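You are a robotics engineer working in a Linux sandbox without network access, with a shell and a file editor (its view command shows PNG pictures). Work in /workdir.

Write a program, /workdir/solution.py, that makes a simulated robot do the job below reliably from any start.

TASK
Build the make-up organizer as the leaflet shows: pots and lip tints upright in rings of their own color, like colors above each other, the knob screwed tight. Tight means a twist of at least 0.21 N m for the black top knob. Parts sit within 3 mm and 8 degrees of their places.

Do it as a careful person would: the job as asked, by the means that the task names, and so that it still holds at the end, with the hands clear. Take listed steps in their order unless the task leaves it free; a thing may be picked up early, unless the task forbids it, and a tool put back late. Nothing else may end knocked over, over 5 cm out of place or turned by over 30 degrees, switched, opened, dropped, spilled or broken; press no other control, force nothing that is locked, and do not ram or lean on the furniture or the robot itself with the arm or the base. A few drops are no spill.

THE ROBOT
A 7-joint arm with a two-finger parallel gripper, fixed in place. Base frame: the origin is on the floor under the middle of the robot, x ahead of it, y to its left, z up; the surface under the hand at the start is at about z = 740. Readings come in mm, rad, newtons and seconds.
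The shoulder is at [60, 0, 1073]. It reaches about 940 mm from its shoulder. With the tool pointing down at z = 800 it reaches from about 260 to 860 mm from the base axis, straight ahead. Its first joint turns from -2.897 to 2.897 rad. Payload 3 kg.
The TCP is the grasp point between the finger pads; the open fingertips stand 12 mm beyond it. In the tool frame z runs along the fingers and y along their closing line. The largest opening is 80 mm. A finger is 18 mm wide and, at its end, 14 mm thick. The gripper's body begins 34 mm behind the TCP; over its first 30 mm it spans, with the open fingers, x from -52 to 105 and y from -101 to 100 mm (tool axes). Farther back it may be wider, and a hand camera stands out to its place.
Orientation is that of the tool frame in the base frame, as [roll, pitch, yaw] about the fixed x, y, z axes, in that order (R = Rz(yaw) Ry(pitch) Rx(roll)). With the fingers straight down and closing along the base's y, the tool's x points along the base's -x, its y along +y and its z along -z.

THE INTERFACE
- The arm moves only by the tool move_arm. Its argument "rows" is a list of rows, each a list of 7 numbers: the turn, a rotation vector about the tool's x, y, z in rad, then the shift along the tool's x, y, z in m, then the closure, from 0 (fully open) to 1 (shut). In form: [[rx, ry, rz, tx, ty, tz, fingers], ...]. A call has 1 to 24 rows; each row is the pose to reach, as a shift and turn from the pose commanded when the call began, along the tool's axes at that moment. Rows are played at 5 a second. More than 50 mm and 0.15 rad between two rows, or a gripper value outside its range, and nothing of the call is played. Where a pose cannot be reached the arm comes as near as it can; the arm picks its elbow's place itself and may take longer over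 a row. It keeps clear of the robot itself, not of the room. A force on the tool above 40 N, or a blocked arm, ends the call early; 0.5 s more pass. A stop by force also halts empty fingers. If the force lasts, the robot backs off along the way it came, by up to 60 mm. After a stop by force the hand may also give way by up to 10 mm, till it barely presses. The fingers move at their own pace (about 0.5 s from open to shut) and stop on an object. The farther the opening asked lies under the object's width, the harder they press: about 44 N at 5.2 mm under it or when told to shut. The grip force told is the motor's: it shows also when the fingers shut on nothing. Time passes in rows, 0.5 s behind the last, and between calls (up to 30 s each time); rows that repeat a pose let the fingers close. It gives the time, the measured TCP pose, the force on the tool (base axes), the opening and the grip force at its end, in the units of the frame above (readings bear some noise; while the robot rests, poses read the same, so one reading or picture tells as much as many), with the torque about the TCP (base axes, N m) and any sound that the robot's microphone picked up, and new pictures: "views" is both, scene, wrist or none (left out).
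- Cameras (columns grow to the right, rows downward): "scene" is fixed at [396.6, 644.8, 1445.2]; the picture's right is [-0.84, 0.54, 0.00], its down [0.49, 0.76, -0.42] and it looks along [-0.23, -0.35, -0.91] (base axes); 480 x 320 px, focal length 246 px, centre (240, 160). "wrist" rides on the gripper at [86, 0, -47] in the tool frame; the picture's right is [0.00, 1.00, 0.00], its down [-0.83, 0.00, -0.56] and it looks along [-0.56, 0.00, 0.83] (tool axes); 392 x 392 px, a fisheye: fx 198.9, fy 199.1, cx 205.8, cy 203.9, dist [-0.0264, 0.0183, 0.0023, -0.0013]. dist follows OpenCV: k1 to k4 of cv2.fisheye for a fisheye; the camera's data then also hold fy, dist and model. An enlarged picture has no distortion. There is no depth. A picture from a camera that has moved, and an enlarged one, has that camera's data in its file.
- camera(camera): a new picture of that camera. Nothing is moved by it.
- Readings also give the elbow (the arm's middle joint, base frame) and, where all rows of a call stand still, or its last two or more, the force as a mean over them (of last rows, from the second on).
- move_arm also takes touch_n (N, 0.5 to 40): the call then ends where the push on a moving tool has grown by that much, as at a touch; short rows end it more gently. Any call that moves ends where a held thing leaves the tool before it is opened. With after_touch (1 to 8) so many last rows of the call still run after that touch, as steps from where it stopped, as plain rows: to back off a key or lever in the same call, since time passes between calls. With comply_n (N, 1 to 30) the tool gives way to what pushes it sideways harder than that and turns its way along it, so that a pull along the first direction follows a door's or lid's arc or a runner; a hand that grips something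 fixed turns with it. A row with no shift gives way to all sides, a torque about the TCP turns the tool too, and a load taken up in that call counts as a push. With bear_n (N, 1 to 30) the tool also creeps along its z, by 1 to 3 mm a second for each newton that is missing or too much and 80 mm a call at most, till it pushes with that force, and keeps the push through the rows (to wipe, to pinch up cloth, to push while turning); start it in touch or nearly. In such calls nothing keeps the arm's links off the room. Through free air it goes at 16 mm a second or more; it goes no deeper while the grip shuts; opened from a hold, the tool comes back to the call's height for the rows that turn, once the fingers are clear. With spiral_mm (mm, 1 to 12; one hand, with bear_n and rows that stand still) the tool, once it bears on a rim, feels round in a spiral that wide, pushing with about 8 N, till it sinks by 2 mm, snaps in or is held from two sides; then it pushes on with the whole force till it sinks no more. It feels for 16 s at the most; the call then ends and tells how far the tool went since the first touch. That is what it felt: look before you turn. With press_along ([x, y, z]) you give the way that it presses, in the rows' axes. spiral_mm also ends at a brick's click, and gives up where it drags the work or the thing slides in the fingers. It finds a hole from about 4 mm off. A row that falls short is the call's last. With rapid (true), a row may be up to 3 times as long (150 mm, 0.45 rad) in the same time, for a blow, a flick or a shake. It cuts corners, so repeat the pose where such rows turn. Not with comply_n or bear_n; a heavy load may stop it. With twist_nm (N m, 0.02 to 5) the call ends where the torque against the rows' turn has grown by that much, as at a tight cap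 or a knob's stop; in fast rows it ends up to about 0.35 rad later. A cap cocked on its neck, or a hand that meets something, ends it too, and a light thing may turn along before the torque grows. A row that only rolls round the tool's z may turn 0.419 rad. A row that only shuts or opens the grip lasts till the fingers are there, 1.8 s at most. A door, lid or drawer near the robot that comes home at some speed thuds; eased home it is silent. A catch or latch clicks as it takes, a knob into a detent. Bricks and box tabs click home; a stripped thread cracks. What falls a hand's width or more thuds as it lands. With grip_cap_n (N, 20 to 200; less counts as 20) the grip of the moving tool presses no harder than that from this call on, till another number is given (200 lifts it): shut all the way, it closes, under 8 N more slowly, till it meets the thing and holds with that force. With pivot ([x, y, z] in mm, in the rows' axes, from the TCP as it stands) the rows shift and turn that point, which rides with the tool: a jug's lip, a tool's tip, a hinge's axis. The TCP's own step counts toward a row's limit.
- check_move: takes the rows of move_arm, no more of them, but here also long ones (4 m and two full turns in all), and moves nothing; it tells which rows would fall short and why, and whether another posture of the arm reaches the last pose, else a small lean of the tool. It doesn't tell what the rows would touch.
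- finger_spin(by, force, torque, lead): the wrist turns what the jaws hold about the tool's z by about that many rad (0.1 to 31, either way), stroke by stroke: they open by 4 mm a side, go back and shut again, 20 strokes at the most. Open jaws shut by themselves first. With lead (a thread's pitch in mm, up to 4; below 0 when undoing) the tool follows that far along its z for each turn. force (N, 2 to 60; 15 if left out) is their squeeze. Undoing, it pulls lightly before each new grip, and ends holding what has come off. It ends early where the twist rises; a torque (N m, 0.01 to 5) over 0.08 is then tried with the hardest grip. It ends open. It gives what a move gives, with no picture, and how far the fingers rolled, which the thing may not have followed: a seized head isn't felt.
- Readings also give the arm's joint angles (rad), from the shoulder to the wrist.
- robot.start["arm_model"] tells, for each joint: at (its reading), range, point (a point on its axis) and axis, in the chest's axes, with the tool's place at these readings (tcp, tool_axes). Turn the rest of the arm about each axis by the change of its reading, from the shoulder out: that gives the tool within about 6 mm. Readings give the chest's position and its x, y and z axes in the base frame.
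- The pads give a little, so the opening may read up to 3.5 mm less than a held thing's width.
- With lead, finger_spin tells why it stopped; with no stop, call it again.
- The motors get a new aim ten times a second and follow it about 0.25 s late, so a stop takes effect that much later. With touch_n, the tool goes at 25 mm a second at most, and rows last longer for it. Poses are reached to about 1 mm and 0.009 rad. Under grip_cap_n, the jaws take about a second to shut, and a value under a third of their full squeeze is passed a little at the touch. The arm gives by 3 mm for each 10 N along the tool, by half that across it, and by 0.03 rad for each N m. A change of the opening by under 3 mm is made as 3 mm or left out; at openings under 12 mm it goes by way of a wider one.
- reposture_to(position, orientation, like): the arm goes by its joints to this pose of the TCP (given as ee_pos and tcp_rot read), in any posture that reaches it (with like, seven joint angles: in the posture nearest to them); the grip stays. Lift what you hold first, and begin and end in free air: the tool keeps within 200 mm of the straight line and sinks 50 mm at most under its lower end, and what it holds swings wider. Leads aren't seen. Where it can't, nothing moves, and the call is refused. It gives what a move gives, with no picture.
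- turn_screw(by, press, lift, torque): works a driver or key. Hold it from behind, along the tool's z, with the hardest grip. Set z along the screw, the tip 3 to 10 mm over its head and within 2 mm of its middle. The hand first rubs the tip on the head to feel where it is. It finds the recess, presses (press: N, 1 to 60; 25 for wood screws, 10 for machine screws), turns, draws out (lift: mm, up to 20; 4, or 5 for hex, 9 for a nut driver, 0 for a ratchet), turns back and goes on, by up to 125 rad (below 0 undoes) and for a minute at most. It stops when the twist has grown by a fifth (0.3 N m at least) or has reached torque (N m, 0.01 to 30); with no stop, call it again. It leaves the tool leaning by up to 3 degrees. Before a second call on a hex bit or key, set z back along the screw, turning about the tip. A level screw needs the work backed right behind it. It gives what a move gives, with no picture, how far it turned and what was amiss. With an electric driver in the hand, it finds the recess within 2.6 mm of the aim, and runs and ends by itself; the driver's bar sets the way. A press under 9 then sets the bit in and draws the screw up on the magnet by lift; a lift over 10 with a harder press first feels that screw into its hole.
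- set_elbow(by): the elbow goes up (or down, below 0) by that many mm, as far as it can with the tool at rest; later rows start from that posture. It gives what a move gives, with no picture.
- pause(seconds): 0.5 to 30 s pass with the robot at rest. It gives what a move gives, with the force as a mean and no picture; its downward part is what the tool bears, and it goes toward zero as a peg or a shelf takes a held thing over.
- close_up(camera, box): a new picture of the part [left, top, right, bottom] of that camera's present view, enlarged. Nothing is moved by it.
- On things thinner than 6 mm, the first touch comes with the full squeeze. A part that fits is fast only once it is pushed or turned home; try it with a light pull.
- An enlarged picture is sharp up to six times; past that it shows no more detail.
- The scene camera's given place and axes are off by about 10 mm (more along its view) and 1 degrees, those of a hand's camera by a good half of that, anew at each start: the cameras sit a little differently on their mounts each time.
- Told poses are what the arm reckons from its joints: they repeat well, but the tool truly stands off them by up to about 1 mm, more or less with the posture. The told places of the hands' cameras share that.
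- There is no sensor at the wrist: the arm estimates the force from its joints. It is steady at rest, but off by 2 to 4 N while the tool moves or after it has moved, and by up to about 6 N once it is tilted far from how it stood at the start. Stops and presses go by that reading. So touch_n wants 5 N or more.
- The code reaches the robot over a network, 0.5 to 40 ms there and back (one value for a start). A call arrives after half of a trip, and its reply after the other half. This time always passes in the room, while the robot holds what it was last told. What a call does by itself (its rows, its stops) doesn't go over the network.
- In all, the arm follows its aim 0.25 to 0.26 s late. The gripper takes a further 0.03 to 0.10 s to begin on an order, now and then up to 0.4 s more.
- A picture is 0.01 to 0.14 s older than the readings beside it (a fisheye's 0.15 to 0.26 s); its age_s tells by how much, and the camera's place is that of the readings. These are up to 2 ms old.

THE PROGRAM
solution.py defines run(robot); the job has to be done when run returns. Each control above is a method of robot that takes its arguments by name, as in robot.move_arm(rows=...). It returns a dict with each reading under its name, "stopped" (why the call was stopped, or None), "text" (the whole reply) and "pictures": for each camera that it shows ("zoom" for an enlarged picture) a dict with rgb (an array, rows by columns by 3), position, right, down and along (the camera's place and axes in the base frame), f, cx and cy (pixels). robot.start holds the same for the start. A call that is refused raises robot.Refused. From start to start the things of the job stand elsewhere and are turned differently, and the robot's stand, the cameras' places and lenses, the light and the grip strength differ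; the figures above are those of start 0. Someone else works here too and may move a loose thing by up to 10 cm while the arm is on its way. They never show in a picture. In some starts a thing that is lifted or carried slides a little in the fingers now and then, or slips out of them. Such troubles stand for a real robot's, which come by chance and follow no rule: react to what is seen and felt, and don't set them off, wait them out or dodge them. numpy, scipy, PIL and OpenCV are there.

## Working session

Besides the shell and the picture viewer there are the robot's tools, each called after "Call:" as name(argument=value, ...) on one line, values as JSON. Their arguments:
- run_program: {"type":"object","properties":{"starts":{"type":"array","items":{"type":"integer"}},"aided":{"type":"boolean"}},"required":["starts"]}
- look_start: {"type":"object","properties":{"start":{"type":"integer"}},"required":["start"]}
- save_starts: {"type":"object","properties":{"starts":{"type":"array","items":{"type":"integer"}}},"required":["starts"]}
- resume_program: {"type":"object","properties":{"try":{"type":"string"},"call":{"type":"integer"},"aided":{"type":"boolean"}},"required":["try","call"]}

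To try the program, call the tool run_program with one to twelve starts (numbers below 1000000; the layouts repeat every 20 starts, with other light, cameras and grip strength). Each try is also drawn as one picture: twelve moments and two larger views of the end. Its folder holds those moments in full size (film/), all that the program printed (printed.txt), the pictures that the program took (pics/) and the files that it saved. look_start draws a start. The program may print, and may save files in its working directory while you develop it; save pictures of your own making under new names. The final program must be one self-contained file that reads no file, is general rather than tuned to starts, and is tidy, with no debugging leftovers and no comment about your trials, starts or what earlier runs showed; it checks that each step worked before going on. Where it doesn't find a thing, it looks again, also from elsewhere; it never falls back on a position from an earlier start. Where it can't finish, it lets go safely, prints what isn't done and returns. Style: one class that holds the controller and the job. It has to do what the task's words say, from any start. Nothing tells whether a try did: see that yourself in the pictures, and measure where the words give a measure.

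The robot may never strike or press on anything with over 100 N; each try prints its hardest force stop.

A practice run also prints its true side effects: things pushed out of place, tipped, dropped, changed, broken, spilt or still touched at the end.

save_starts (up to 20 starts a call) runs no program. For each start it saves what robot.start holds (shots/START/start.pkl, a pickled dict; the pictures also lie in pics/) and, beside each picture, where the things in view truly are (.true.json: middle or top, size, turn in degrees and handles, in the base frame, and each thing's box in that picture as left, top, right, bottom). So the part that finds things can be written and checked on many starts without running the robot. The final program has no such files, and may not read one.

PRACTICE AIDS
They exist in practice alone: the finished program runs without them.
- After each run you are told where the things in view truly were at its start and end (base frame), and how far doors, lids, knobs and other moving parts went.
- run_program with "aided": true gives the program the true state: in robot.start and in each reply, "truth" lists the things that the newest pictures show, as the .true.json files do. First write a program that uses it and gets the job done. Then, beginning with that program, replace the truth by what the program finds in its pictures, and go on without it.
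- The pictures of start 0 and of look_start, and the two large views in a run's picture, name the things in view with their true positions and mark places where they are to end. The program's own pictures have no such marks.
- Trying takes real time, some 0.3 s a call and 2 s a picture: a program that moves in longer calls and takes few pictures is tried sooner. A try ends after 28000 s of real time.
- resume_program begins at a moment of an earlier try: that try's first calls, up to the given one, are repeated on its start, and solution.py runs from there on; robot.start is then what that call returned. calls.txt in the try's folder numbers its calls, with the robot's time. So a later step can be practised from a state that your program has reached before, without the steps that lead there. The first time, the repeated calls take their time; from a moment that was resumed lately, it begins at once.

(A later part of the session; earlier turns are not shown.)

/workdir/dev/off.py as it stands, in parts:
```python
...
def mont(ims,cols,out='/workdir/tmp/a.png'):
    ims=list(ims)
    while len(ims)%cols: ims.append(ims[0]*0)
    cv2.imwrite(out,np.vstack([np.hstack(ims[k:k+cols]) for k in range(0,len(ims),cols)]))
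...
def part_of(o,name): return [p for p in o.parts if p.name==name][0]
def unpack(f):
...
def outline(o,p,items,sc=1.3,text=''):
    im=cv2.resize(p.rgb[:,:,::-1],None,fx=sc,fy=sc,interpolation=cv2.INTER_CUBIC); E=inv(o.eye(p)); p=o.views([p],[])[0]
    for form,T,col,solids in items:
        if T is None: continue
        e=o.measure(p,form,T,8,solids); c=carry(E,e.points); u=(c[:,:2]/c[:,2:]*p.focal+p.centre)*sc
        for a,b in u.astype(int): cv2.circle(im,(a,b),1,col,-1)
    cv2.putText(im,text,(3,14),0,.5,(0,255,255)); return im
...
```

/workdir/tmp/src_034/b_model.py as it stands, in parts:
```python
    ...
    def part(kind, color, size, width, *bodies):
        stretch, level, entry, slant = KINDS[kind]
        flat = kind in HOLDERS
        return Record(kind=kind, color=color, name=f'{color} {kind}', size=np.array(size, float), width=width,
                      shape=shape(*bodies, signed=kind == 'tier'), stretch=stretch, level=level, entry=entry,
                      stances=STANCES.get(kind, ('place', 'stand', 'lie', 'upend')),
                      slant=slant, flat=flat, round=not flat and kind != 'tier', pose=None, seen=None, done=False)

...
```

```bash
cd /workdir && ls runs/035_start162/05[0-7]*pkl runs/035_start167/04[0-4]*pkl runs/035_start163/06[01]*pkl | xargs -n1 basename | tr '\n' ' '; python - <<'E'
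exec(open('/workdir/dev/off.py').read())
ims=[]
for f,ks in (('035_start162/0534_locate',[0,1,2]),('035_start162/0538_confirm',[0]),('035_start167/0406_locate',[0,1,2]),('035_start167/0410_confirm',[0]),('035_start163/0614_locate',[0,1,2])):
    g=glob.glob(f'runs/{f}.pkl')
    if not g: print('no',f); continue
    o,P,d=unpack(g[0]); part=part_of(o,d['part'])
    for k in ks: ims.append(outline(o,P[k],[(part.shape,d['result'][1],(0,255,0),[])],sc=.9,text=f[4:]))
mont(ims,4)
E
sed -n '/ 535 /,/ 542 /p' runs/035_start162/log.txt | cut -c1-200; grep -n "^ 53[0-5] " runs/035_start162/log.txt | cut -c1-200
```

```text
0503_confirm.pkl 0503_state.pkl 0507_confirm.pkl 0513_state.pkl 0523_locate.pkl 0534_locate.pkl 0537_confirm.pkl 0542_state.pkl 0554_locate.pkl 0564_locate.pkl 0567_confirm.pkl 0572_state.pkl 0602_state.pkl 0614_locate.pkl 0406_locate.pkl 0409_confirm.pkl 0414_state.pkl 0425_locate.pkl 0436_locate.pkl 0439_confirm.pkl 0444_state.pkl no 035_start162/0538_confirm
no 035_start167/0410_confirm
 535 t951 PLAN red pot lie risk 12.4 w40 at [ 5.3 -0.   9.6] lean -0.50 head 0 3.0s
 537 t960 confirm red pot ok sup 0.72 match -0.12 d [-0.5  0.1  0. ] -3
 541 t971 !! TROUBLE RuntimeError('the fingers missed the red pot')
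   [551 reposture] [0.524, -0.192, 0.026, 2.466, 0.339, 0.859, -1.634]
 554 t992 locate red pot 0.21 [-47.6 -23.   49.9] ax[-0.07  0.22  0.97] yaw167.0  TRUE[ 6.   1.2 15.4] tilt 180/13 5.1s
 564 t1011 locate red pot 0.61 [-46.8 -25.3  34.3] ax[ 0. -0. -1.] yaw7.7  TRUE[0.4 0.1 0.7] tilt 180/180 1.7s
 564 t1011 PLAN red pot stand none 2.6s
 565 t1011 PLAN red pot lie risk 13.3 w40 at [ 2.5 -0.  10.6] lean -0.50 head -0 2.7s
 567 t1021 confirm red pot ok sup 0.71 match -0.38 d [-0.1 -0.1  0. ] 1
 571 t1032 !! TROUBLE RuntimeError('the fingers missed the red pot')
   [574 reposture] [0.817, -0.15, 0.08, 2.602, -0.232, 0.194, 0.337]
   [583 reposture] [0.515, -0.194, 0.035, 2.466, 0.339, 0.855, -1.634]
 586 t1056 locate red pot 0.11 [-32.8 -54.8  56.4] ax[ 0.6  -0.77 -0.21] yaw38.0  TRUE[-23.5  -8.8  29.5] tilt 180/102 4.4s
   [626 reposture] [1.206, 0.346, 0.035, 1.766, -0.038, 0.986, -2.67]
 667 t1200 locate red pot 0.49 [188.4 347.2  17.4] ax[-0.82 -0.46 -0.34] yaw-51.4  8.9s
 679 t1228 locate red pot 0.23 [206.8 392.9   8. ] ax[-0.7  -0.71  0.  ] yaw-44.4  3.8s
 679 t1228 locate red pot 0.43 [210.2 450.3  14.8] ax[-0.83 -0.23  0.51] yaw-107.6  9.0s
 689 t1252 locate red pot 0.2 [214.9 439.   10. ] ax[-0.2  -0.1   0.97] yaw-136.3  3.8s
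 689 t1252 locate red pot 0.45 [193.7 377.1  17.7] ax[-0.79  0.44  0.43] yaw-76.1  9.2s
 698 t1275 locate red pot 0.22 [206.2 349.7   4. ] ax[-0. -0.  1.] yaw-116.2  1.9s
   [704 reposture] [0.771, -0.585, 0.01, 2.868, 0.182, 0.634, -0.532]
 711 t1299 locate red pot 0.59 [-47.4 -27.7  34.7] ax[-0.    0.01 -1.  ] yaw-45.1  TRUE[-0.2 -0.2  1.2] tilt 180/180 5.3s
 721 t1317 locate red pot 0.66 [-47.2 -27.5  34.2] ax[-0. -0. -1.] yaw-40.2  TRUE[0.6 0.3 0.5] tilt 180/180 0.3s
 721 t1317 PLAN red pot stand none 2.3s
 722 t1317 PLAN red pot lie risk 14.1 w40 at [ 2.5 -0.   7.6] lean -0.50 head -0 2.7s
 724 t1326 confirm red pot ok sup 0.70 match -0.39 d [ 0.2 -0.3  0. ] 0
 728 t1336 !! TROUBLE RuntimeError('the fingers missed the red pot')
   [734 reposture] [0.768, -0.586, 0.01, 2.868, 0.173, 0.635, -0.527]
 741 t1356 locate red pot 0.55 [-47.  -29.8  34.2] ax[-0.    0.01 -1.  ] yaw-37.7  TRUE[ 0.  -0.3  0.7] tilt 180/179 5.2s
 751 t1374 locate red pot 0.68 [-46.8 -29.7  34.3] ax[-0. -0. -1.] yaw-35.2  TRUE[0.4 0.3 0.7] tilt 180/180 0.4s
 751 t1374 PLAN red pot stand none 2.4s
 751 t1374 PLAN red pot lie none 2.1s
 751 t1374 PLAN red pot upend none 2.6s
 751 t1374 plan_drag None None 1.7s
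 751 t1374 DRAG red pot False [-46.8 -29.7  34.3] ax[-0. -0. -1.] yaw-35.2
 753 t1374 PLAN purple pot place risk 6.3 w40 at [ 0.9  0.  12.2] lean -0.14 head -60 3.2s
 756 t1393 confirm purple pot ok sup 0.85 match 0.68 d [-0.8  0.2  0. ] 1
 759 t1398 took 39.1 
 762 t1403 gauge  sup 0.76 d [-0.1 -0.1 -0.2] [ 3. -0. -1.] wide 0.77 [ 0.  -0.1 -0.3] [ 3.  0. -1.]  TRUE[-0.3  0.3  0.9] tilt 0/0
 762 t1403 hover place [-42.  42.  30.] lean -0.14 head -45
 762 t1403 align sup 0.15 [ 0.  -2.   0.4] [-0.  0.  3.]
 765 t1408 settle 3 [ 0.1 -1.4 -2.8] [-14.   8. -11.]
 766 t1409 height [ 0.7 -1.2  5.3] F [-1.   0.7  2.5] M [ 0.03 -0.27 -0.08]
   [767 move_arm] stopped in row 2: it sank and bears again, or is held from two sides; the commanded pose is now the measured one | None | ([332.6, 456.7, 795.7], '0]]; stopped in row 2: it sank and 
 767 t1418 height [-4.2 -3.1  0.7] F [-1.6  0.5  2.7] M [-0.01 -0.22  0.05]
 770 t1421 confirm purple pot FAIL sup 0.16 match 0.17 d [-0.8 -2.1  0. ] 2
 781 t1437 locate purple pot 0.73 [-45.2  35.8  29.8] ax[-0.  0.  1.] yaw-7.7  TRUE[-0.3 -0.4  0.3] tilt 0/0 1.0s
 781 t1437 == delivered purple pot place False [-45.2  35.8  29.8] ax[-0.  0.  1.] yaw-7.7
 781 t1437 PLAN purple pot place none 1.0s
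 781 t1437 PLAN red pot stand none 2.3s
 781 t1437 PLAN purple pot stand none 2.5s
 781 t1437 PLAN red pot lie none 2.5s
 781 t1437 PLAN purple pot lie none 2.7s
 781 t1437 PLAN red pot upend none 2.6s
 781 t1437 PLAN purple pot upend none 3.0s
 781 t1437 plan_drag None None 1.9s
 781 t1437 DRAG red pot False [-46.8 -29.7  34.3] ax[-0. -0. -1.] yaw-35.2
 782 t1437 plan_drag [-45.2  35.8  57.8] ax[ 0.  0. -1.] yaw-60.0 [19.84  2.54  0.  ] 0.3s
   [786 move_arm] stopped in row 3: the force on the tool passed its limit at 43 N (the readings are from after the stop); the commanded pose is now the measured one | None | 
 798 t1481 locate purple pot 0.75 [-43.   36.1  29.9] ax[-0. -0.  1.] yaw3.4  TRUE[-0.4 -0.2  0.5] tilt 0/0 0.8s
 798 t1481 DRAG purple pot True [-43.   36.1  29.9] ax[-0. -0.  1.] yaw3.4
 798 t1481 PLAN purple pot place none 1.0s
 798 t1481 PLAN red pot stand none 2.6s
 798 t1481 PLAN purple pot stand none 2.5s
 798 t1481 PLAN red pot lie none 2.6s
 798 t1481 PLAN purple pot lie none 2.7s
 798 t1481 PLAN red pot upend none 2.5s
 798 t1481 PLAN purple pot upend none 2.9s
 798 t1481 plan_drag None None 1.8s
 798 t1481 DRAG red pot False [-46.8 -29.7  34.3] ax[-0. -0. -1.] yaw-35.2
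 799 t1481 plan_drag [-43.   36.1  57.9] ax[ 0.  0. -1.] yaw-30.0 [18.98  6.3   0.  ] 0.3s
 817 t1535 locate purple pot 0.69 [-42.9  36.1  30. ] ax[-0.  0.  1.] yaw146.1  TRUE[-0.3 -0.3  0.6] tilt 0/0 0.8s
 817 t1535 DRAG purple pot True [-42.9  36.1  30. ] ax[-0.  0.  1.] yaw146.1
 817 t1535 PLAN purple pot place none 1.0s
 817 t1535 PLAN red pot stand none 2.5s
 817 t1535 PLAN purple pot stand none 2.4s
 817 t1535 PLAN red pot lie none 2.3s
 817 t1535 PLAN purple pot lie none 2.9s
 817 t1535 PLAN red pot upend none 2.2s
 817 t1535 PLAN purple pot upend none 2.4s
 817 t1535 plan_drag None None 1.9s
 817 t1535 DRAG red pot False [-46.8 -29.7  34.3] ax[-0. -0. -1.] yaw-35.2
 818 t1535 plan_drag [-42.9  36.1  58. ] ax[ 0.  0. -1.] yaw-60.0 [17.96  8.8   0.  ] 0.3s
 836 t1585 locate purple pot 0.72 [-43.2  35.7  30. ] ax[0. 0. 1.] yaw1.6  TRUE[-0.2  0.2  0.5] tilt 0/0 0.7s
 836 t1585 DRAG purple pot True [-43.2  35.7  30. ] ax[0. 0. 1.] yaw1.6
 836 t1585 PLAN purple pot place none 0.9s
 836 t1585 PLAN red pot stand none 2.4s
 836 t1585 PLAN purple pot stand none 2.8s
 836 t1585 PLAN red pot lie none 2.6s
 836 t1585 PLAN purple pot lie none 2.7s
 836 t1585 PLAN red pot upend none 2.6s
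 836 t1585 PLAN purple pot upend none 3.0s
 836 t1585 plan_drag None None 1.9s
 836 t1585 DRAG red pot False [-46.8 -29.7  34.3] ax[-0. -0. -1.] yaw-35.2
 837 t1585 plan_drag [-43.2  35.7  58. ] ax[ 0.  0. -1.] yaw-30.0 [19.17  5.71  0.  ] 0.3s
   [846 reposture] [0.787, 0.037, 0.243, 2.185, -0.016, 0.916, -2.356]
 857 t1645 locate purple pot 0.72 [-44.1  35.8  29.9] ax[-0.  0.  1.] yaw-5.3  TRUE[ 0.  -0.3  0.4] tilt 0/0 0.8s
 857 t1645 DRAG purple pot True [-44.1  35.8  29.9] ax[-0.  0.  1.] yaw-5.3
 857 t1645 PLAN purple pot place none 1.1s
 857 t1645 PLAN red pot stand none 2.7s
 857 t1645 PLAN purple pot stand none 2.6s
 857 t1645 PLAN red pot lie none 2.4s
 857 t1645 PLAN purple pot lie none 2.6s
 857 t1645 PLAN red pot upend none 2.6s
 857 t1645 PLAN purple pot upend none 3.0s
 857 t1645 plan_drag None None 1.9s
 857 t1645 DRAG red pot False [-46.8 -29.7  34.3] ax[-0. -0. -1.] yaw-35.2
 858 t1645 plan_drag [-44.1  35.8  57.9] ax[ 0.  0. -1.] yaw-30.0 [19.71  3.37  0.  ] 0.3s
 876 t1700 locate purple pot 0.72 [-44.9  35.2  29.9] ax[-0.  0.  1.] yaw4.3  TRUE[-0.1 -0.3  0.5] tilt 0/0 0.8s
 876 t1700 DRAG purple pot True [-44.9  35.2  29.9] ax[-0.  0.  1.] yaw4.3
 876 t1700 PLAN purple pot place none 1.0s
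 876 t1700 PLAN red pot stand none 2.6s
 876 t1700 PLAN purple pot stand none 2.8s
 876 t1700 PLAN red pot lie none 2.6s
 876 t1700 PLAN purple pot lie none 2.5s
 876 t1700 PLAN red pot upend none 2.6s
 876 t1700 PLAN purple pot upend none 2.7s
 876 t1700 plan_drag None None 1.9s
 876 t1700 DRAG red pot False [-46.8 -29.7  34.3] ax[-0. -0. -1.] yaw-35.2
 877 t1700 plan_drag [-44.9  35.2  57.9] ax[ 0.  0. -1.] yaw-30.0 [19.94  1.49  0.  ] 0.3s
   [886 reposture] [0.803, 0.03, 0.223, 2.194, -0.007, 0.92, -2.37]
 897 t1760 locate purple pot 0.73 [-44.7  35.8  29.9] ax[-0.  0.  1.] yaw3.1  TRUE[-0.3  0.2  0.5] tilt 0/0 0.7s
 897 t1760 DRAG purple pot True [-44.7  35.8  29.9] ax[-0.  0.  1.] yaw3.1
 897 t1760 PLAN purple pot place none 0.9s
 897 t1760 PLAN red pot stand none 2.1s
 897 t1760 PLAN purple pot stand none 2.3s
 897 t1760 PLAN red pot lie none 2.4s
 897 t1760 PLAN purple pot lie none 2.1s
 897 t1760 PLAN red pot upend none 2.4s
 897 t1760 PLAN purple pot upend none 2.3s
 897 t1760 plan_drag None None 1.8s
 897 t1760 DRAG red pot False [-46.8 -29.7  34.3] ax[-0. -0. -1.] yaw-35.2
 898 t1760 plan_drag [-44.7  35.8  57.9] ax[ 0.  0. -1.] yaw-30.0 [19.97  1.08  0.  ] 0.3s
   [904 move_arm] stopped in row 3: the force on the tool passed its limit at 44 N (the readings are from after the stop); the commanded pose is now the measured one | None | 
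 916 t1811 locate purple pot 0.74 [-42.6  35.9  29.9] ax[-0.  0.  1.] yaw-0.7  TRUE[ 0.  -0.4  0.4] tilt 0/0 0.8s
 916 t1811 DRAG purple pot True [-42.6  35.9  29.9] ax[-0.  0.  1.] yaw-0.7
 916 t1811 PLAN purple pot place none 1.1s
 916 t1811 PLAN red pot stand none 2.0s
 916 t1811 PLAN purple pot stand none 2.3s
 916 t1811 PLAN red pot lie none 2.3s
 916 t1811 PLAN purple pot lie none 2.5s
 916 t1811 PLAN red pot upend none 2.0s
 916 t1811 PLAN purple pot upend none 2.6s
 916 t1811 plan_drag None None 1.8s
 916 t1811 DRAG red pot False [-46.8 -29.7  34.3] ax[-0. -0. -1.] yaw-35.2
 917 t1811 plan_drag [-42.6  35.9  57.9] ax[ 0.  0. -1.] yaw-60.0 [17.44  9.78  0.  ] 0.3s
   [926 reposture] [0.923, 0.035, 0.106, 2.187, -0.005, 0.916, -1.854]
 937 t1866 locate purple pot 0.75 [-44.8  35.3  29.9] ax[-0.  0.  1.] yaw-9.5  TRUE[-0.1 -0.4  0.5] tilt 0/0 0.7s
 937 t1866 DRAG purple pot True [-44.8  35.3  29.9] ax[-0.  0.  1.] yaw-9.5
 937 t1866 PLAN purple pot place none 0.9s
 937 t1866 PLAN red pot stand none 2.4s
 937 t1866 PLAN purple pot stand none 2.5s
 937 t1866 PLAN red pot lie none 2.6s
 937 t1866 PLAN purple pot lie none 2.7s
 937 t1866 PLAN red pot upend none 2.2s
 937 t1866 PLAN purple pot upend none 2.9s
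 937 t1866 plan_drag None None 1.8s
 937 t1866 DRAG red pot False [-46.8 -29.7  34.3] ax[-0. -0. -1.] yaw-35.2
 938 t1866 plan_drag [-44.8  35.3  57.9] ax[ 0.  0. -1.] yaw-30.0 [19.91  1.9   0.  ] 0.4s
 956 t1919 locate purple pot 0.71 [-42.4  35.6  29.8] ax[-0.  0.  1.] yaw3.2  TRUE[-0.6 -0.3  0.5] tilt 0/0 0.8s
 956 t1919 DRAG purple pot True [-42.4  35.6  29.8] ax[-0.  0.  1.] yaw3.2
 956 t1919 PLAN purple pot place none 1.1s
 956 t1919 PLAN red pot stand none 2.7s
 956 t1919 PLAN purple pot stand none 2.9s
 956 t1919 PLAN red pot lie none 2.8s
 956 t1919 PLAN purple pot lie none 3.0s
 956 t1919 PLAN red pot upend none 2.3s
 956 t1919 PLAN purple pot upend none 2.6s
 956 t1919 plan_drag None None 1.8s
 956 t1919 DRAG red pot False [-46.8 -29.7  34.3] ax[-0. -0. -1.] yaw-35.2
 957 t1919 plan_drag [-42.4  35.6  57.8] ax[ 0.  0. -1.] yaw-60.0 [16.74 10.94  0.  ] 0.2s
   [966 reposture] [0.846, 0.04, 0.185, 2.178, -0.009, 0.929, -1.841]
 977 t1977 locate purple pot 0.76 [-43.9  35.1  29.9] ax[-0. -0.  1.] yaw1.6  TRUE[-0.4  0.1  0.5] tilt 0/0 0.8s
 977 t1977 DRAG purple pot True [-43.9  35.1  29.9] ax[-0. -0.  1.] yaw1.6
 977 t1977 PLAN purple pot place none 1.0s
 977 t1977 PLAN red pot stand none 2.6s
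 977 t1977 PLAN purple pot stand none 2.7s
 977 t1977 PLAN red pot lie none 2.5s
 977 t1977 PLAN purple pot lie none 2.3s
 977 t1977 PLAN red pot upend none 2.8s
 977 t1977 PLAN purple pot upend none 2.8s
 977 t1977 plan_drag None None 1.9s
 977 t1977 DRAG red pot False [-46.8 -29.7  34.3] ax[-0. -0. -1.] yaw-35.2
 978 t1977 plan_drag [-43.9  35.1  57.9] ax[ 0.  0. -1.] yaw-30.0 [19.17  5.7   0.  ] 0.4s
   [987 reposture] [0.918, 0.037, 0.108, 2.182, -0.002, 0.927, -2.379]
 998 t2037 locate purple pot 0.71 [-44.2  35.6  30. ] ax[-0.  0.  1.] yaw1.9  TRUE[ 0.1 -0.   0.5] tilt 0/0 0.8s
 998 t2037 DRAG purple pot True [-44.2  35.6  30. ] ax[-0.  0.  1.] yaw1.9
 998 t2037 PLAN purple pot place none 1.1s
 998 t2037 PLAN red pot stand none 2.7s
 998 t2037 PLAN purple pot stand none 2.7s
 998 t2037 PLAN red pot lie none 2.2s
 998 t2037 PLAN purple pot lie none 2.8s
 998 t2037 PLAN red pot upend none 2.4s
 998 t2037 PLAN purple pot upend none 2.7s
 998 t2037 plan_drag None None 1.9s
 998 t2037 DRAG red pot False [-46.8 -29.7  34.3] ax[-0. -0. -1.] yaw-35.2
 999 t2037 plan_drag [-44.2  35.6  58. ] ax[ 0.  0. -1.] yaw-30.0 [19.99  0.67  0.  ] 0.3s
   [1005 move_arm] stopped in row 3: the force on the tool passed its limit at 52 N (the readings are from after the stop); the commanded pose is now the measured one | None | 
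1017 t2091 locate purple pot 0.73 [-42.4  36.1  29.9] ax[0. 0. 1.] yaw62.3  TRUE[0.  0.4 0.5] tilt 0/0 0.7s
1017 t2091 DRAG purple pot True [-42.4  36.1  29.9] ax[0. 0. 1.] yaw62.3
1017 t2091 PLAN purple pot place none 1.1s
1017 t2091 PLAN red pot stand none 2.4s
1017 t2091 PLAN purple pot stand none 2.8s
1017 t2091 PLAN red pot lie none 2.6s
1017 t2091 PLAN purple pot lie none 2.7s
1017 t2091 PLAN red pot upend none 2.7s
1017 t2091 PLAN purple pot upend none 3.0s
1017 t2091 plan_drag None None 1.9s
1017 t2091 DRAG red pot False [-46.8 -29.7  34.3] ax[-0. -0. -1.] yaw-35.2
1018 t2091 plan_drag [-42.4  36.1  57.9] ax[ 0.  0. -1.] yaw180.0 [ 4.39 19.51  0.  ] 0.3s
1034 t2137 locate purple pot 0.81 [-42.5  36.6  30. ] ax[-0.  0.  1.] yaw-15.4  TRUE[0.5 0.1 0.4] tilt 0/0 0.8s
1034 t2137 DRAG purple pot True [-42.5  36.6  30. ] ax[-0.  0.  1.] yaw-15.4
1036 t2137 PLAN purple pot place risk 14.1 w40 at [ 1.7 -0.  16. ] lean -0.28 head -45 1.3s
1040 t2152 confirm purple pot ok sup 0.72 match 0.42 d [-0.6  0.4  0. ] 4
1043 t2156 took 38.4 
1046 t2159 gauge  sup 0.75 d [-0.  -0.4 -0.1] [ 1. -3. -0.] wide 0.76 [-0.2 -0.5 -0. ] [  2. -11.  -0.]  TRUE[-1.  -0.   1.4] tilt 0/0
1046 t2159 hover place [-42.  42.  30.] lean -0.28 head -45
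1046 t2159 align sup 0.13 [0.2 0.8 0.4] [-0.  0.  4.]
1049 t2164 settle 3 [-0.  -0.5 -0.1] [ 0.  3. -2.]
1050 t2166 height [ 0.3 -0.4  3.8] F [-1.3  0.4  1.6] M [0.03 0.07 0.07]
1051 t2167 height [ 0.5 -0.4  3.8] F [-1.1  0.1  1.9] M [ 0.18  0.08 -0.11]
   [1052 move_arm] stopped in row 2: it sank and bears again, or is held from two sides; the commanded pose is now the measured one | None | ([333.3, 456.7, 801.7], '0]]; stops so far: 3, the hardest 
1052 t2180 height [-3.5 -7.2  0.2] F [-1.4  0.1  1.1] M [0.18 0.03 0.02]
1055 t2184 confirm purple pot FAIL sup 0.16 match 0.27 d [-0.1 -1.7  0. ] -1
1066 t2200 locate purple pot 0.75 [-44.5  35.6  29.8] ax[-0. -0.  1.] yaw-14.5  TRUE[ 0.1 -0.3  0.3] tilt 0/0 1.0s
< truncated lines 228-359 >
...57.9] ax[ 0.  0. -1.] yaw-60.0 [ 2.26 19.87  0.  ] 0.5s
   [1255 reposture] [0.918, 0.042, 0.12, 2.175, -0.016, 0.932, -1.834]
1266 t2712 locate purple pot 0.76 [-42.1  37.   29.8] ax[-0.  0.  1.] yaw-28.7  TRUE[-0.4  0.4  0.4] tilt 0/0 1.0s
1266 t2712 DRAG purple pot True [-42.1  37.   29.8] ax[-0.  0.  1.] yaw-28.7
1269 t2712 PLAN purple pot place risk 15.8 w40 at [ 1.7  0.  19.9] lean -0.14 head -45 1.9s
1271 t2718 confirm purple pot ok sup 0.63 match 0.40 d [-0.   0.1  0. ] -6
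1274 t2722 took 38.0 
1277 t2725 gauge  sup 0.82 d [-0.  -0.3 -0.5] [ 0. -1. -0.] wide 0.83 [ 0.4 -0.3 -0.8] [ 0.  1. -0.]  TRUE[-0.   0.5  0.7] tilt 0/0
1277 t2725 hover place [-42.  42.  30.] lean -0.14 head -45
1277 t2725 align sup 0.20 [-1.8 -1.1  0.5] [ 0. -0.  2.]
1280 t2730 settle 3 [-0.7 -0.4  0.2] [2. 2. 4.]
1281 t2732 height [-0.1 -0.2  3.9] F [-0.3  1.1 -0.1] M [0.09 0.09 0.11]
1282 t2733 height [ 0.1 -0.   3.9] F [-0.4  0.9  1. ] M [0.06 0.11 0.23]
   [1283 move_arm] stopped in row 2: it sank and bears again, or is held from two sides; the commanded pose is now the measured one | None | ([337.1, 458.2, 802.7], '0]]; stops so far: 5, the hardest 
1283 t2744 height [ 1.7 -6.2  0. ] F [-1.8  0.4  2. ] M [ 0.04 -0.21  0.18]
1286 t2748 confirm purple pot FAIL sup 0.20 match 0.04 d [-0.8 -1.1  0. ] 6
1297 t2763 locate purple pot 0.75 [-42.5  35.   29.8] ax[-0. -0.  1.] yaw-22.6  TRUE[ 0.3 -0.3  0.3] tilt 0/0 1.0s
1297 t2763 == delivered purple pot place False [-42.5  35.   29.8] ax[-0. -0.  1.] yaw-22.6
1297 t2763 PLAN purple pot place none 1.0s
1297 t2763 PLAN red pot stand none 2.3s
1297 t2763 PLAN purple pot stand none 3.4s
1297 t2763 PLAN red pot lie none 3.8s
1297 t2763 PLAN purple pot lie none 3.0s
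1297 t2763 PLAN red pot upend none 2.8s
1297 t2763 PLAN purple pot upend none 2.3s
1297 t2763 plan_drag None None 1.7s
1297 t2763 DRAG red pot False [-46.8 -29.7  34.3] ax[-0. -0. -1.] yaw-35.2
1298 t2763 plan_drag [-42.5  35.   57.8] ax[ 0.  0. -1.] yaw-30.0 [18.49  7.61  0.  ] 0.2s
1314 t2811 locate purple pot 0.73 [-41.9  36.1  30.1] ax[-0.  0.  1.] yaw64.4  TRUE[-0.5 -0.   0.7] tilt 0/0 0.7s
1314 t2811 DRAG purple pot True [-41.9  36.1  30.1] ax[-0.  0.  1.] yaw64.4
1314 t2811 PLAN purple pot place none 1.1s
1314 t2811 PLAN red pot stand none 2.7s
1314 t2811 PLAN purple pot stand none 3.7s
1314 t2811 PLAN red pot lie none 2.4s
1314 t2811 PLAN purple pot lie none 2.9s
1314 t2811 PLAN red pot upend none 2.8s
1314 t2811 PLAN purple pot upend none 2.6s
1314 t2811 plan_drag None None 1.7s
1314 t2811 DRAG red pot False [-46.8 -29.7  34.3] ax[-0. -0. -1.] yaw-35.2
1315 t2811 plan_drag [-41.9  36.1  58.1] ax[ 0.  0. -1.] yaw-60.0 [ 3.69 19.66  0.  ] 0.3s
1333 t2864 locate purple pot 0.77 [-42.4  36.7  30. ] ax[-0.  0.  1.] yaw-11.7  TRUE[-0.4 -0.1  0.6] tilt 0/0 0.9s
1333 t2864 DRAG purple pot True [-42.4  36.7  30. ] ax[-0.  0.  1.] yaw-11.7
1336 t2864 PLAN purple pot place risk 16.1 w40 at [ 1.7  0.  19.9] lean -0.14 head -45 1.5s
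1338 t2870 confirm purple pot ok sup 0.70 match 0.39 d [-0.1  0.2  0. ] -2
1341 t2874 took 38.4 
1344 t2877 gauge  sup 0.83 d [-0.1 -0.3 -0.4] [ 0.  0. -0.] wide 0.83 [ 0.1 -0.3 -0.6] [ 0.  1. -0.]  TRUE[-0.4  0.3  0.8] tilt 0/0
1344 t2877 hover place [-42.  42.  30.] lean -0.14 head -45
1344 t2877 align sup 0.31 [-1.9 -2.1  0.7] [ 0. -0.  0.]
1347 t2882 settle 3 [-0.6  0.  -0.1] [-0.  3.  1.]
1348 t2884 height [-0.4 -0.7  3.3] F [-1.1 -0.6  0.6] M [ 0.27  0.   -0.  ]
1349 t2885 height [-0.3 -0.7  3.1] F [-1.2  0.4  0.4] M [ 0.04 -0.11 -0.12]
   [1350 move_arm] stopped in row 2: it sank and bears again, or is held from two sides; the commanded pose is now the measured one | None | ([336.1, 457.7, 801.8], '0]]; stops so far: 5, the hardest 
1350 t2894 height [ 0.9 -5.  -0.4] F [-0.5  2.3  0.6] M [-0.04  0.1   0.24]
1353 t2897 confirm purple pot FAIL sup 0.16 match -0.03 d [-0.6 -0.8  0. ] 3
1364 t2913 locate purple pot 0.77 [-42.8  34.8  29.8] ax[-0. -0.  1.] yaw-3.7  TRUE[ 0.2 -0.6  0.4] tilt 0/0 0.9s
1364 t2913 == delivered purple pot place False [-42.8  34.8  29.8] ax[-0. -0.  1.] yaw-3.7
1364 t2913 PLAN purple pot place none 1.2s
1364 t2913 PLAN red pot stand none 2.6s
1364 t2913 PLAN purple pot stand none 3.4s
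1364 t2913 PLAN red pot lie none 2.4s
1364 t2913 PLAN purple pot lie none 2.8s
1364 t2913 PLAN red pot upend none 2.2s
1364 t2913 PLAN purple pot upend none 2.0s
1364 t2913 plan_drag None None 1.7s
1364 t2913 DRAG red pot False [-46.8 -29.7  34.3] ax[-0. -0. -1.] yaw-35.2
1365 t2913 plan_drag [-42.8  34.8  57.8] ax[ 0.  0. -1.] yaw-60.0 [17.93  8.85  0.  ] 0.2s
   [1369 move_arm] stopped in row 3: the force on the tool passed its limit at 50 N (the readings are from after the stop); the commanded pose is now the measured one | None | 
1381 t2956 locate purple pot 0.75 [-41.8  35.8  30. ] ax[-0.  0.  1.] yaw-4.1  TRUE[-0.4  0.1  0.6] tilt 0/0 0.8s
1381 t2956 DRAG purple pot True [-41.8  35.8  30. ] ax[-0.  0.  1.] yaw-4.1
1381 t2956 PLAN purple pot place none 0.9s
1381 t2956 PLAN red pot stand none 1.9s
1381 t2956 PLAN purple pot stand none 2.0s
1381 t2956 PLAN red pot lie none 2.2s
1381 t2956 PLAN purple pot lie none 2.2s
1381 t2956 PLAN red pot upend none 2.2s
1381 t2956 PLAN purple pot upend none 2.5s
1381 t2956 plan_drag None None 1.8s
1381 t2956 DRAG red pot False [-46.8 -29.7  34.3] ax[-0. -0. -1.] yaw-35.2
1382 t2956 plan_drag [-41.8  35.8  58. ] ax[ 0.  0. -1.] yaw-60.0 [ 1.42 19.95  0.  ] 0.5s
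   [1391 reposture] [0.963, 0.038, 0.079, 2.18, -0.012, 0.925, -1.829]
1402 t3012 locate purple pot 0.77 [-42.8  34.8  30. ] ax[-0.  0.  1.] yaw-24.1  TRUE[-0.3  0.5  0.6] tilt 0/0 0.9s
1402 t3012 DRAG purple pot True [-42.8  34.8  30. ] ax[-0.  0.  1.] yaw-24.1
1402 t3012 PLAN purple pot place none 1.3s
1402 t3012 PLAN red pot stand none 3.1s
1402 t3012 PLAN purple pot stand none 3.3s
1402 t3012 PLAN red pot lie none 2.6s
1402 t3012 PLAN purple pot lie none 2.9s
1402 t3012 PLAN red pot upend none 2.6s
1402 t3012 PLAN purple pot upend none 2.2s
1402 t3012 plan_drag None None 1.8s
1402 t3012 DRAG red pot False [-46.8 -29.7  34.3] ax[-0. -0. -1.] yaw-35.2
1403 t3012 plan_drag [-42.8  34.8  58. ] ax[ 0.  0. -1.] yaw-30.0 [18.68  7.13  0.  ] 0.3s
   [1415 reposture] [0.939, 0.143, 0.049, 2.053, -0.042, 0.904, -2.524]
1423 t3072 locate purple pot 0.76 [-42.4  35.5  30. ] ax[-0. -0.  1.] yaw3.0  TRUE[ 0.4 -0.3  0.4] tilt 0/0 0.7s
1423 t3072 DRAG purple pot True [-42.4  35.5  30. ] ax[-0. -0.  1.] yaw3.0
1423 t3072 PLAN purple pot place none 1.0s
1423 t3072 PLAN red pot stand none 2.4s
1423 t3072 PLAN purple pot stand none 2.5s
1423 t3072 PLAN red pot lie none 2.5s
1423 t3072 PLAN purple pot lie none 2.6s
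1423 t3072 PLAN red pot upend none 2.9s
1423 t3072 PLAN purple pot upend none 2.7s
1423 t3072 plan_drag None None 1.9s
1423 t3072 DRAG red pot False [-46.8 -29.7  34.3] ax[-0. -0. -1.] yaw-35.2
1424 t3072 plan_drag [-42.4  35.5  58. ] ax[ 0.  0. -1.] yaw-60.0 [16.78 10.89  0.  ] 0.3s
1442 t3123 locate purple pot 0.76 [-43.2  34.9  29.9] ax[-0.  0.  1.] yaw1.1  TRUE[ 0.3 -0.3  0.3] tilt 0/0 0.8s
1442 t3123 DRAG purple pot True [-43.2  34.9  29.9] ax[-0.  0.  1.] yaw1.1
1442 t3123 PLAN purple pot place none 1.0s
1442 t3123 PLAN red pot stand none 2.5s
1442 t3123 PLAN purple pot stand none 2.7s
1442 t3123 PLAN red pot lie none 2.9s
1442 t3123 PLAN purple pot lie none 2.8s
1442 t3123 PLAN red pot upend none 2.5s
1442 t3123 PLAN purple pot upend none 2.9s
1442 t3123 plan_drag None None 2.0s
1442 t3123 DRAG red pot False [-46.8 -29.7  34.3] ax[-0. -0. -1.] yaw-35.2
1443 t3123 plan_drag [-43.2  34.9  57.9] ax[ 0.  0. -1.] yaw-30.0 [19.21  5.55  0.  ] 0.3s
   [1449 move_arm] stopped in row 3: the force on the tool passed its limit at 40 N (the readings are from after the stop); the commanded pose is now the measured one | None | 
   [1452 reposture] [0.913, 0.042, 0.115, 2.18, -0.007, 0.918, -2.367]
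1463 t3184 locate purple pot 0.71 [-41.4  36.4  29.9] ax[0. 0. 1.] yaw-159.0  TRUE[-0.5  0.4  0.5] tilt 0/0 1.0s
1463 t3184 DRAG purple pot True [-41.4  36.4  29.9] ax[0. 0. 1.] yaw-159.0
1465 t3184 PLAN purple pot place risk 14.7 w40 at [ 1.7 -0.  16. ] lean -0.28 head -45 1.5s
1467 t3189 confirm purple pot ok sup 0.71 match 0.46 d [-0.4  0.2  0. ] 0
1470 t3194 took 38.8 
1473 t3197 gauge  sup 0.74 d [ 0.  -0.6 -0.3] [ 3. -3. -1.] wide 0.77 [-0.  -0.6 -0.3] [  3. -10.  -1.]  TRUE[-0.7  0.6  1.1] tilt 0/0
1473 t3197 hover place [-42.  42.  30.] lean -0.28 head -45
1473 t3197 align sup 0.36 [-1.2 -2.   0.1] [-0. -0. 15.]
1476 t3202 settle 3 [0.  0.2 0.4] [ 4. -2.  1.]
1477 t3203 height [-0.   0.7  3.6] F [-1.7  0.3  1.3] M [ 0.18 -0.04 -0.  ]
1478 t3204 height [-0.1  0.6  3.6] F [-1.8 -0.1  0.8] M [ 0.13 -0.06  0.08]
   [1479 move_arm] stopped in row 2: it sank and bears again, or is held from two sides; the commanded pose is now the measured one | None | ([334.7, 460.2, 798.4], '0.0, 1.0]]; stops so far: 7, the h
1479 t3214 height [ 1.8 -3.7  0.2] F [-4.2  0.1  1.2] M [ 0.06 -0.03 -0.06]
1482 t3217 confirm purple pot FAIL sup 0.20 match 0.29 d [ 0.4 -2.1  0. ] -3
1493 t3233 locate purple pot 0.74 [-41.4  36.2  29.8] ax[-0. -0.  1.] yaw-155.8  TRUE[ 0.2 -0.7  0.3] tilt 0/0 0.4s
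1493 t3233 == delivered purple pot place False [-41.4  36.2  29.8] ax[-0. -0.  1.] yaw-155.8
1493 t3233 PLAN purple pot place none 1.0s
1493 t3233 PLAN red pot stand none 2.0s
1494 t3233 PLAN purple pot stand risk 14.4 w40 at [-3.  -0.  15.5] lean 0.50 head 135 2.6s
1496 t3243 confirm purple pot ok sup 0.73 match 0.52 d [-0.3  0.5  0. ] 1
1499 t3247 took 38.8 
1503 t3255 gauge  sup 0.80 d [ 0.2 -0.  -0.5] [-2. -1. -1.] wide 0.81 [ 0.6  0.  -0.8] [-1. -4. -1.]  TRUE[0.7 0.1 0.7] tilt 0/0
1503 t3255 hover stand [-44. 405.   4.] lean 0.50 head 150
1503 t3255 height [ 0.2  0.2 20.5] F [-2.3  1.4 -0.4] M [-0.11 -0.13 -0.05]
1517 t3276 locate purple pot 0.81 [-42.8 405.6   3.5] ax[-0. -0.  1.] yaw-135.4  TRUE[-0.4 -0.2  0.4] tilt 0/0 0.5s
1517 t3276 == delivered purple pot stand False [-42.8 405.6   3.5] ax[-0. -0.  1.] yaw-135.4
1517 t3276 PLAN red pot stand none 2.8s
1517 t3276 PLAN red pot lie none 2.9s
1517 t3276 PLAN red pot upend none 2.5s
1517 t3276 plan_drag None None 1.9s
1517 t3276 DRAG red pot False [-46.8 -29.7  34.3] ax[-0. -0. -1.] yaw-35.2
1519 t3276 PLAN purple pot place risk 6.3 w40 at [ 0.9 -0.  12.2] lean -0.14 head -165 3.8s
1523 t3302 confirm purple pot ok sup 0.83 match 0.81 d [0.1 0.3 0. ] -2
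1526 t3307 took 39.1 
1531 t3321 gauge  sup 0.80 d [ 0.3 -0.3 -0.5] [-1. -1.  0.] wide 0.81 [ 1.2 -0.2 -1.1] [-1.  1.  0.]  TRUE[-0.3 -0.1  0.4] tilt 0/0
1531 t3321 hover place [-42.  42.  30.] lean -0.13 head -45
1531 t3321 align sup 0.32 [-1.6 -2.2  0.4] [-0.  0.  5.]
1534 t3326 settle 3 [-0.4 -0.2  0.5] [ 1. -2.  2.]
1535 t3328 height [0.2 0.  3.6] F [-0.8  0.2  0. ] M [-0.06 -0.03  0.01]
1536 t3329 height [0.4 0.2 3.5] F [-0.5  0.6 -0.1] M [ 0.01  0.01 -0.09]
   [1537 move_arm] stopped in row 2: it sank and bears again, or is held from two sides; the commanded pose is now the measured one | None | ([336.5, 457.6, 794.2], '0, -0.0001, 1.0]]; stops so far: 7
1537 t3341 height [ 1.1 -5.5 -0.3] F [-0.6  1.3 -0.1] M [ 0.03 -0.04  0.  ]
1540 t3345 confirm purple pot FAIL sup 0.19 match 0.02 d [-1.3 -1.8  0. ] 0
1551 t3360 locate purple pot 0.72 [-42.8  34.4  29.9] ax[-0.  0.  1.] yaw1.1  TRUE[0.3 0.1 0.4] tilt 0/0 1.0s
1551 t3360 == delivered purple pot place False [-42.8  34.4  29.9] ax[-0.  0.  1.] yaw1.1
1551 t3360 PLAN purple pot place none 1.2s
1551 t3360 PLAN red pot stand none 2.8s
1551 t3360 PLAN purple pot stand none 2.7s
1551 t3360 PLAN red pot lie none 2.7s
1551 t3360 PLAN purple pot lie none 2.9s
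1551 t3360 PLAN red pot upend none 2.7s
1551 t3360 PLAN purple pot upend none 3.0s
1551 t3360 plan_drag None None 2.0s
1551 t3360 DRAG red pot False [-46.8 -29.7  34.3] ax[-0. -0. -1.] yaw-35.2
   [1553 reposture] [0.965, 0.045, 0.002, 2.176, -0.059, 0.909, -1.745]
1554 t3386 plan_drag [-42.8  34.4  57.9] ax[ 0.  0. -1.] yaw-60.0 [17.12 10.34  0.  ] 0.3s
1570 t3411 locate purple pot 0.76 [-45.   34.1  29.8] ax[-0. -0.  1.] yaw-143.4  TRUE[-0.5 -0.4  0.4] tilt 0/0 0.9s
1570 t3411 DRAG purple pot True [-45.   34.1  29.8] ax[-0. -0.  1.] yaw-143.4
1570 t3411 PLAN purple pot place none 1.1s
1570 t3411 PLAN red pot stand none 2.8s
1570 t3411 PLAN purple pot stand none 2.7s
1570 t3411 PLAN red pot lie none 2.4s
1570 t3411 PLAN purple pot lie none 2.6s
1570 t3411 PLAN red pot upend none 2.4s
1570 t3411 PLAN purple pot upend none 2.7s
1570 t3411 plan_drag None None 2.0s
1570 t3411 DRAG red pot False [-46.8 -29.7  34.3] ax[-0. -0. -1.] yaw-35.2
1571 t3411 plan_drag [-45.   34.1  57.8] ax[ 0.  0. -1.] yaw-30.0 [19.87  2.3   0.  ] 0.4s
   [1577 move_arm] stopped in row 3: the force on the tool passed its limit at 60 N (the readings are from after the stop); the commanded pose is now the measured one | None | 
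   [1583 reposture] [0.941, 0.14, 0.044, 2.058, -0.04, 0.908, -2.524]
1591 t3470 locate purple pot 0.76 [-42.3  34.5  29.9] ax[-0.  0.  1.] yaw-2.8  TRUE[0.2 0.4 0.4] tilt 0/0 0.9s
1591 t3470 DRAG purple pot True [-42.3  34.5  29.9] ax[-0.  0.  1.] yaw-2.8
1591 t3470 PLAN purple pot place none 1.3s
1591 t3470 PLAN red pot stand none 2.4s
1591 t3470 PLAN purple pot stand none 3.0s
1591 t3470 PLAN red pot lie none 3.1s
1591 t3470 PLAN purple pot lie none 2.6s
1591 t3470 PLAN red pot upend none 3.0s
1591 t3470 PLAN purple pot upend none 3.1s
1591 t3470 plan_drag None None 2.0s
1591 t3470 DRAG red pot False [-46.8 -29.7  34.3] ax[-0. -0. -1.] yaw-35.2
1592 t3470 plan_drag [-42.3  34.5  57.9] ax[ 0.  0. -1.] yaw-30.0 [17.79  9.13  0.  ] 0.3s
1610 t3526 locate purple pot 0.75 [-43.1  34.6  29.9] ax[-0. -0.  1.] yaw65.1  TRUE[-0.4 -0.1  0.6] tilt 0/0 0.9s
1610 t3526 DRAG purple pot True [-43.1  34.6  29.9] ax[-0. -0.  1.] yaw65.1
1610 t3526 PLAN purple pot place none 1.1s
1610 t3526 PLAN red pot stand none 2.8s
1610 t3526 PLAN purple pot stand none 2.9s
1610 t3526 PLAN red pot lie none 2.8s
1610 t3526 PLAN purple pot lie none 2.7s
1610 t3526 PLAN red pot upend none 3.9s
1610 t3526 PLAN purple pot upend none 2.4s
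1610 t3526 plan_drag None None 1.9s
1610 t3526 DRAG red pot False [-46.8 -29.7  34.3] ax[-0. -0. -1.] yaw-35.2
1611 t3526 plan_drag [-43.1  34.6  57.9] ax[ 0.  0. -1.] yaw-30.0 [18.79  6.86  0.  ] 0.8s
   [1617 move_arm] stopped in row 4: the force on the tool passed its limit at 40 N (the readings are from after the stop); the commanded pose is now the measured one | None | 
   [1620 reposture] [0.946, 0.052, 0.079, 2.161, 0.002, 0.932, -2.379]
1631 t3588 locate purple pot 0.76 [-42.3  35.7  29.9] ax[-0.  0.  1.] yaw39.3  TRUE[-0.6 -0.4  0.6] tilt 0/0 0.9s
1631 t3588 DRAG purple pot True [-42.3  35.7  29.9] ax[-0.  0.  1.] yaw39.3
182: 534 t951 locate red pot 0.72 [-46.8 -24.2  34.3] ax[-0. -0. -1.] yaw82.1  TRUE[0.2 0.4 0.7] tilt 180/180 0.4s
183: 534 t951 PLAN red pot stand none 2.3s
184: 535 t951 PLAN red pot lie risk 12.4 w40 at [ 5.3 -0.   9.6] lean -0.50 head 0 3.0s
```

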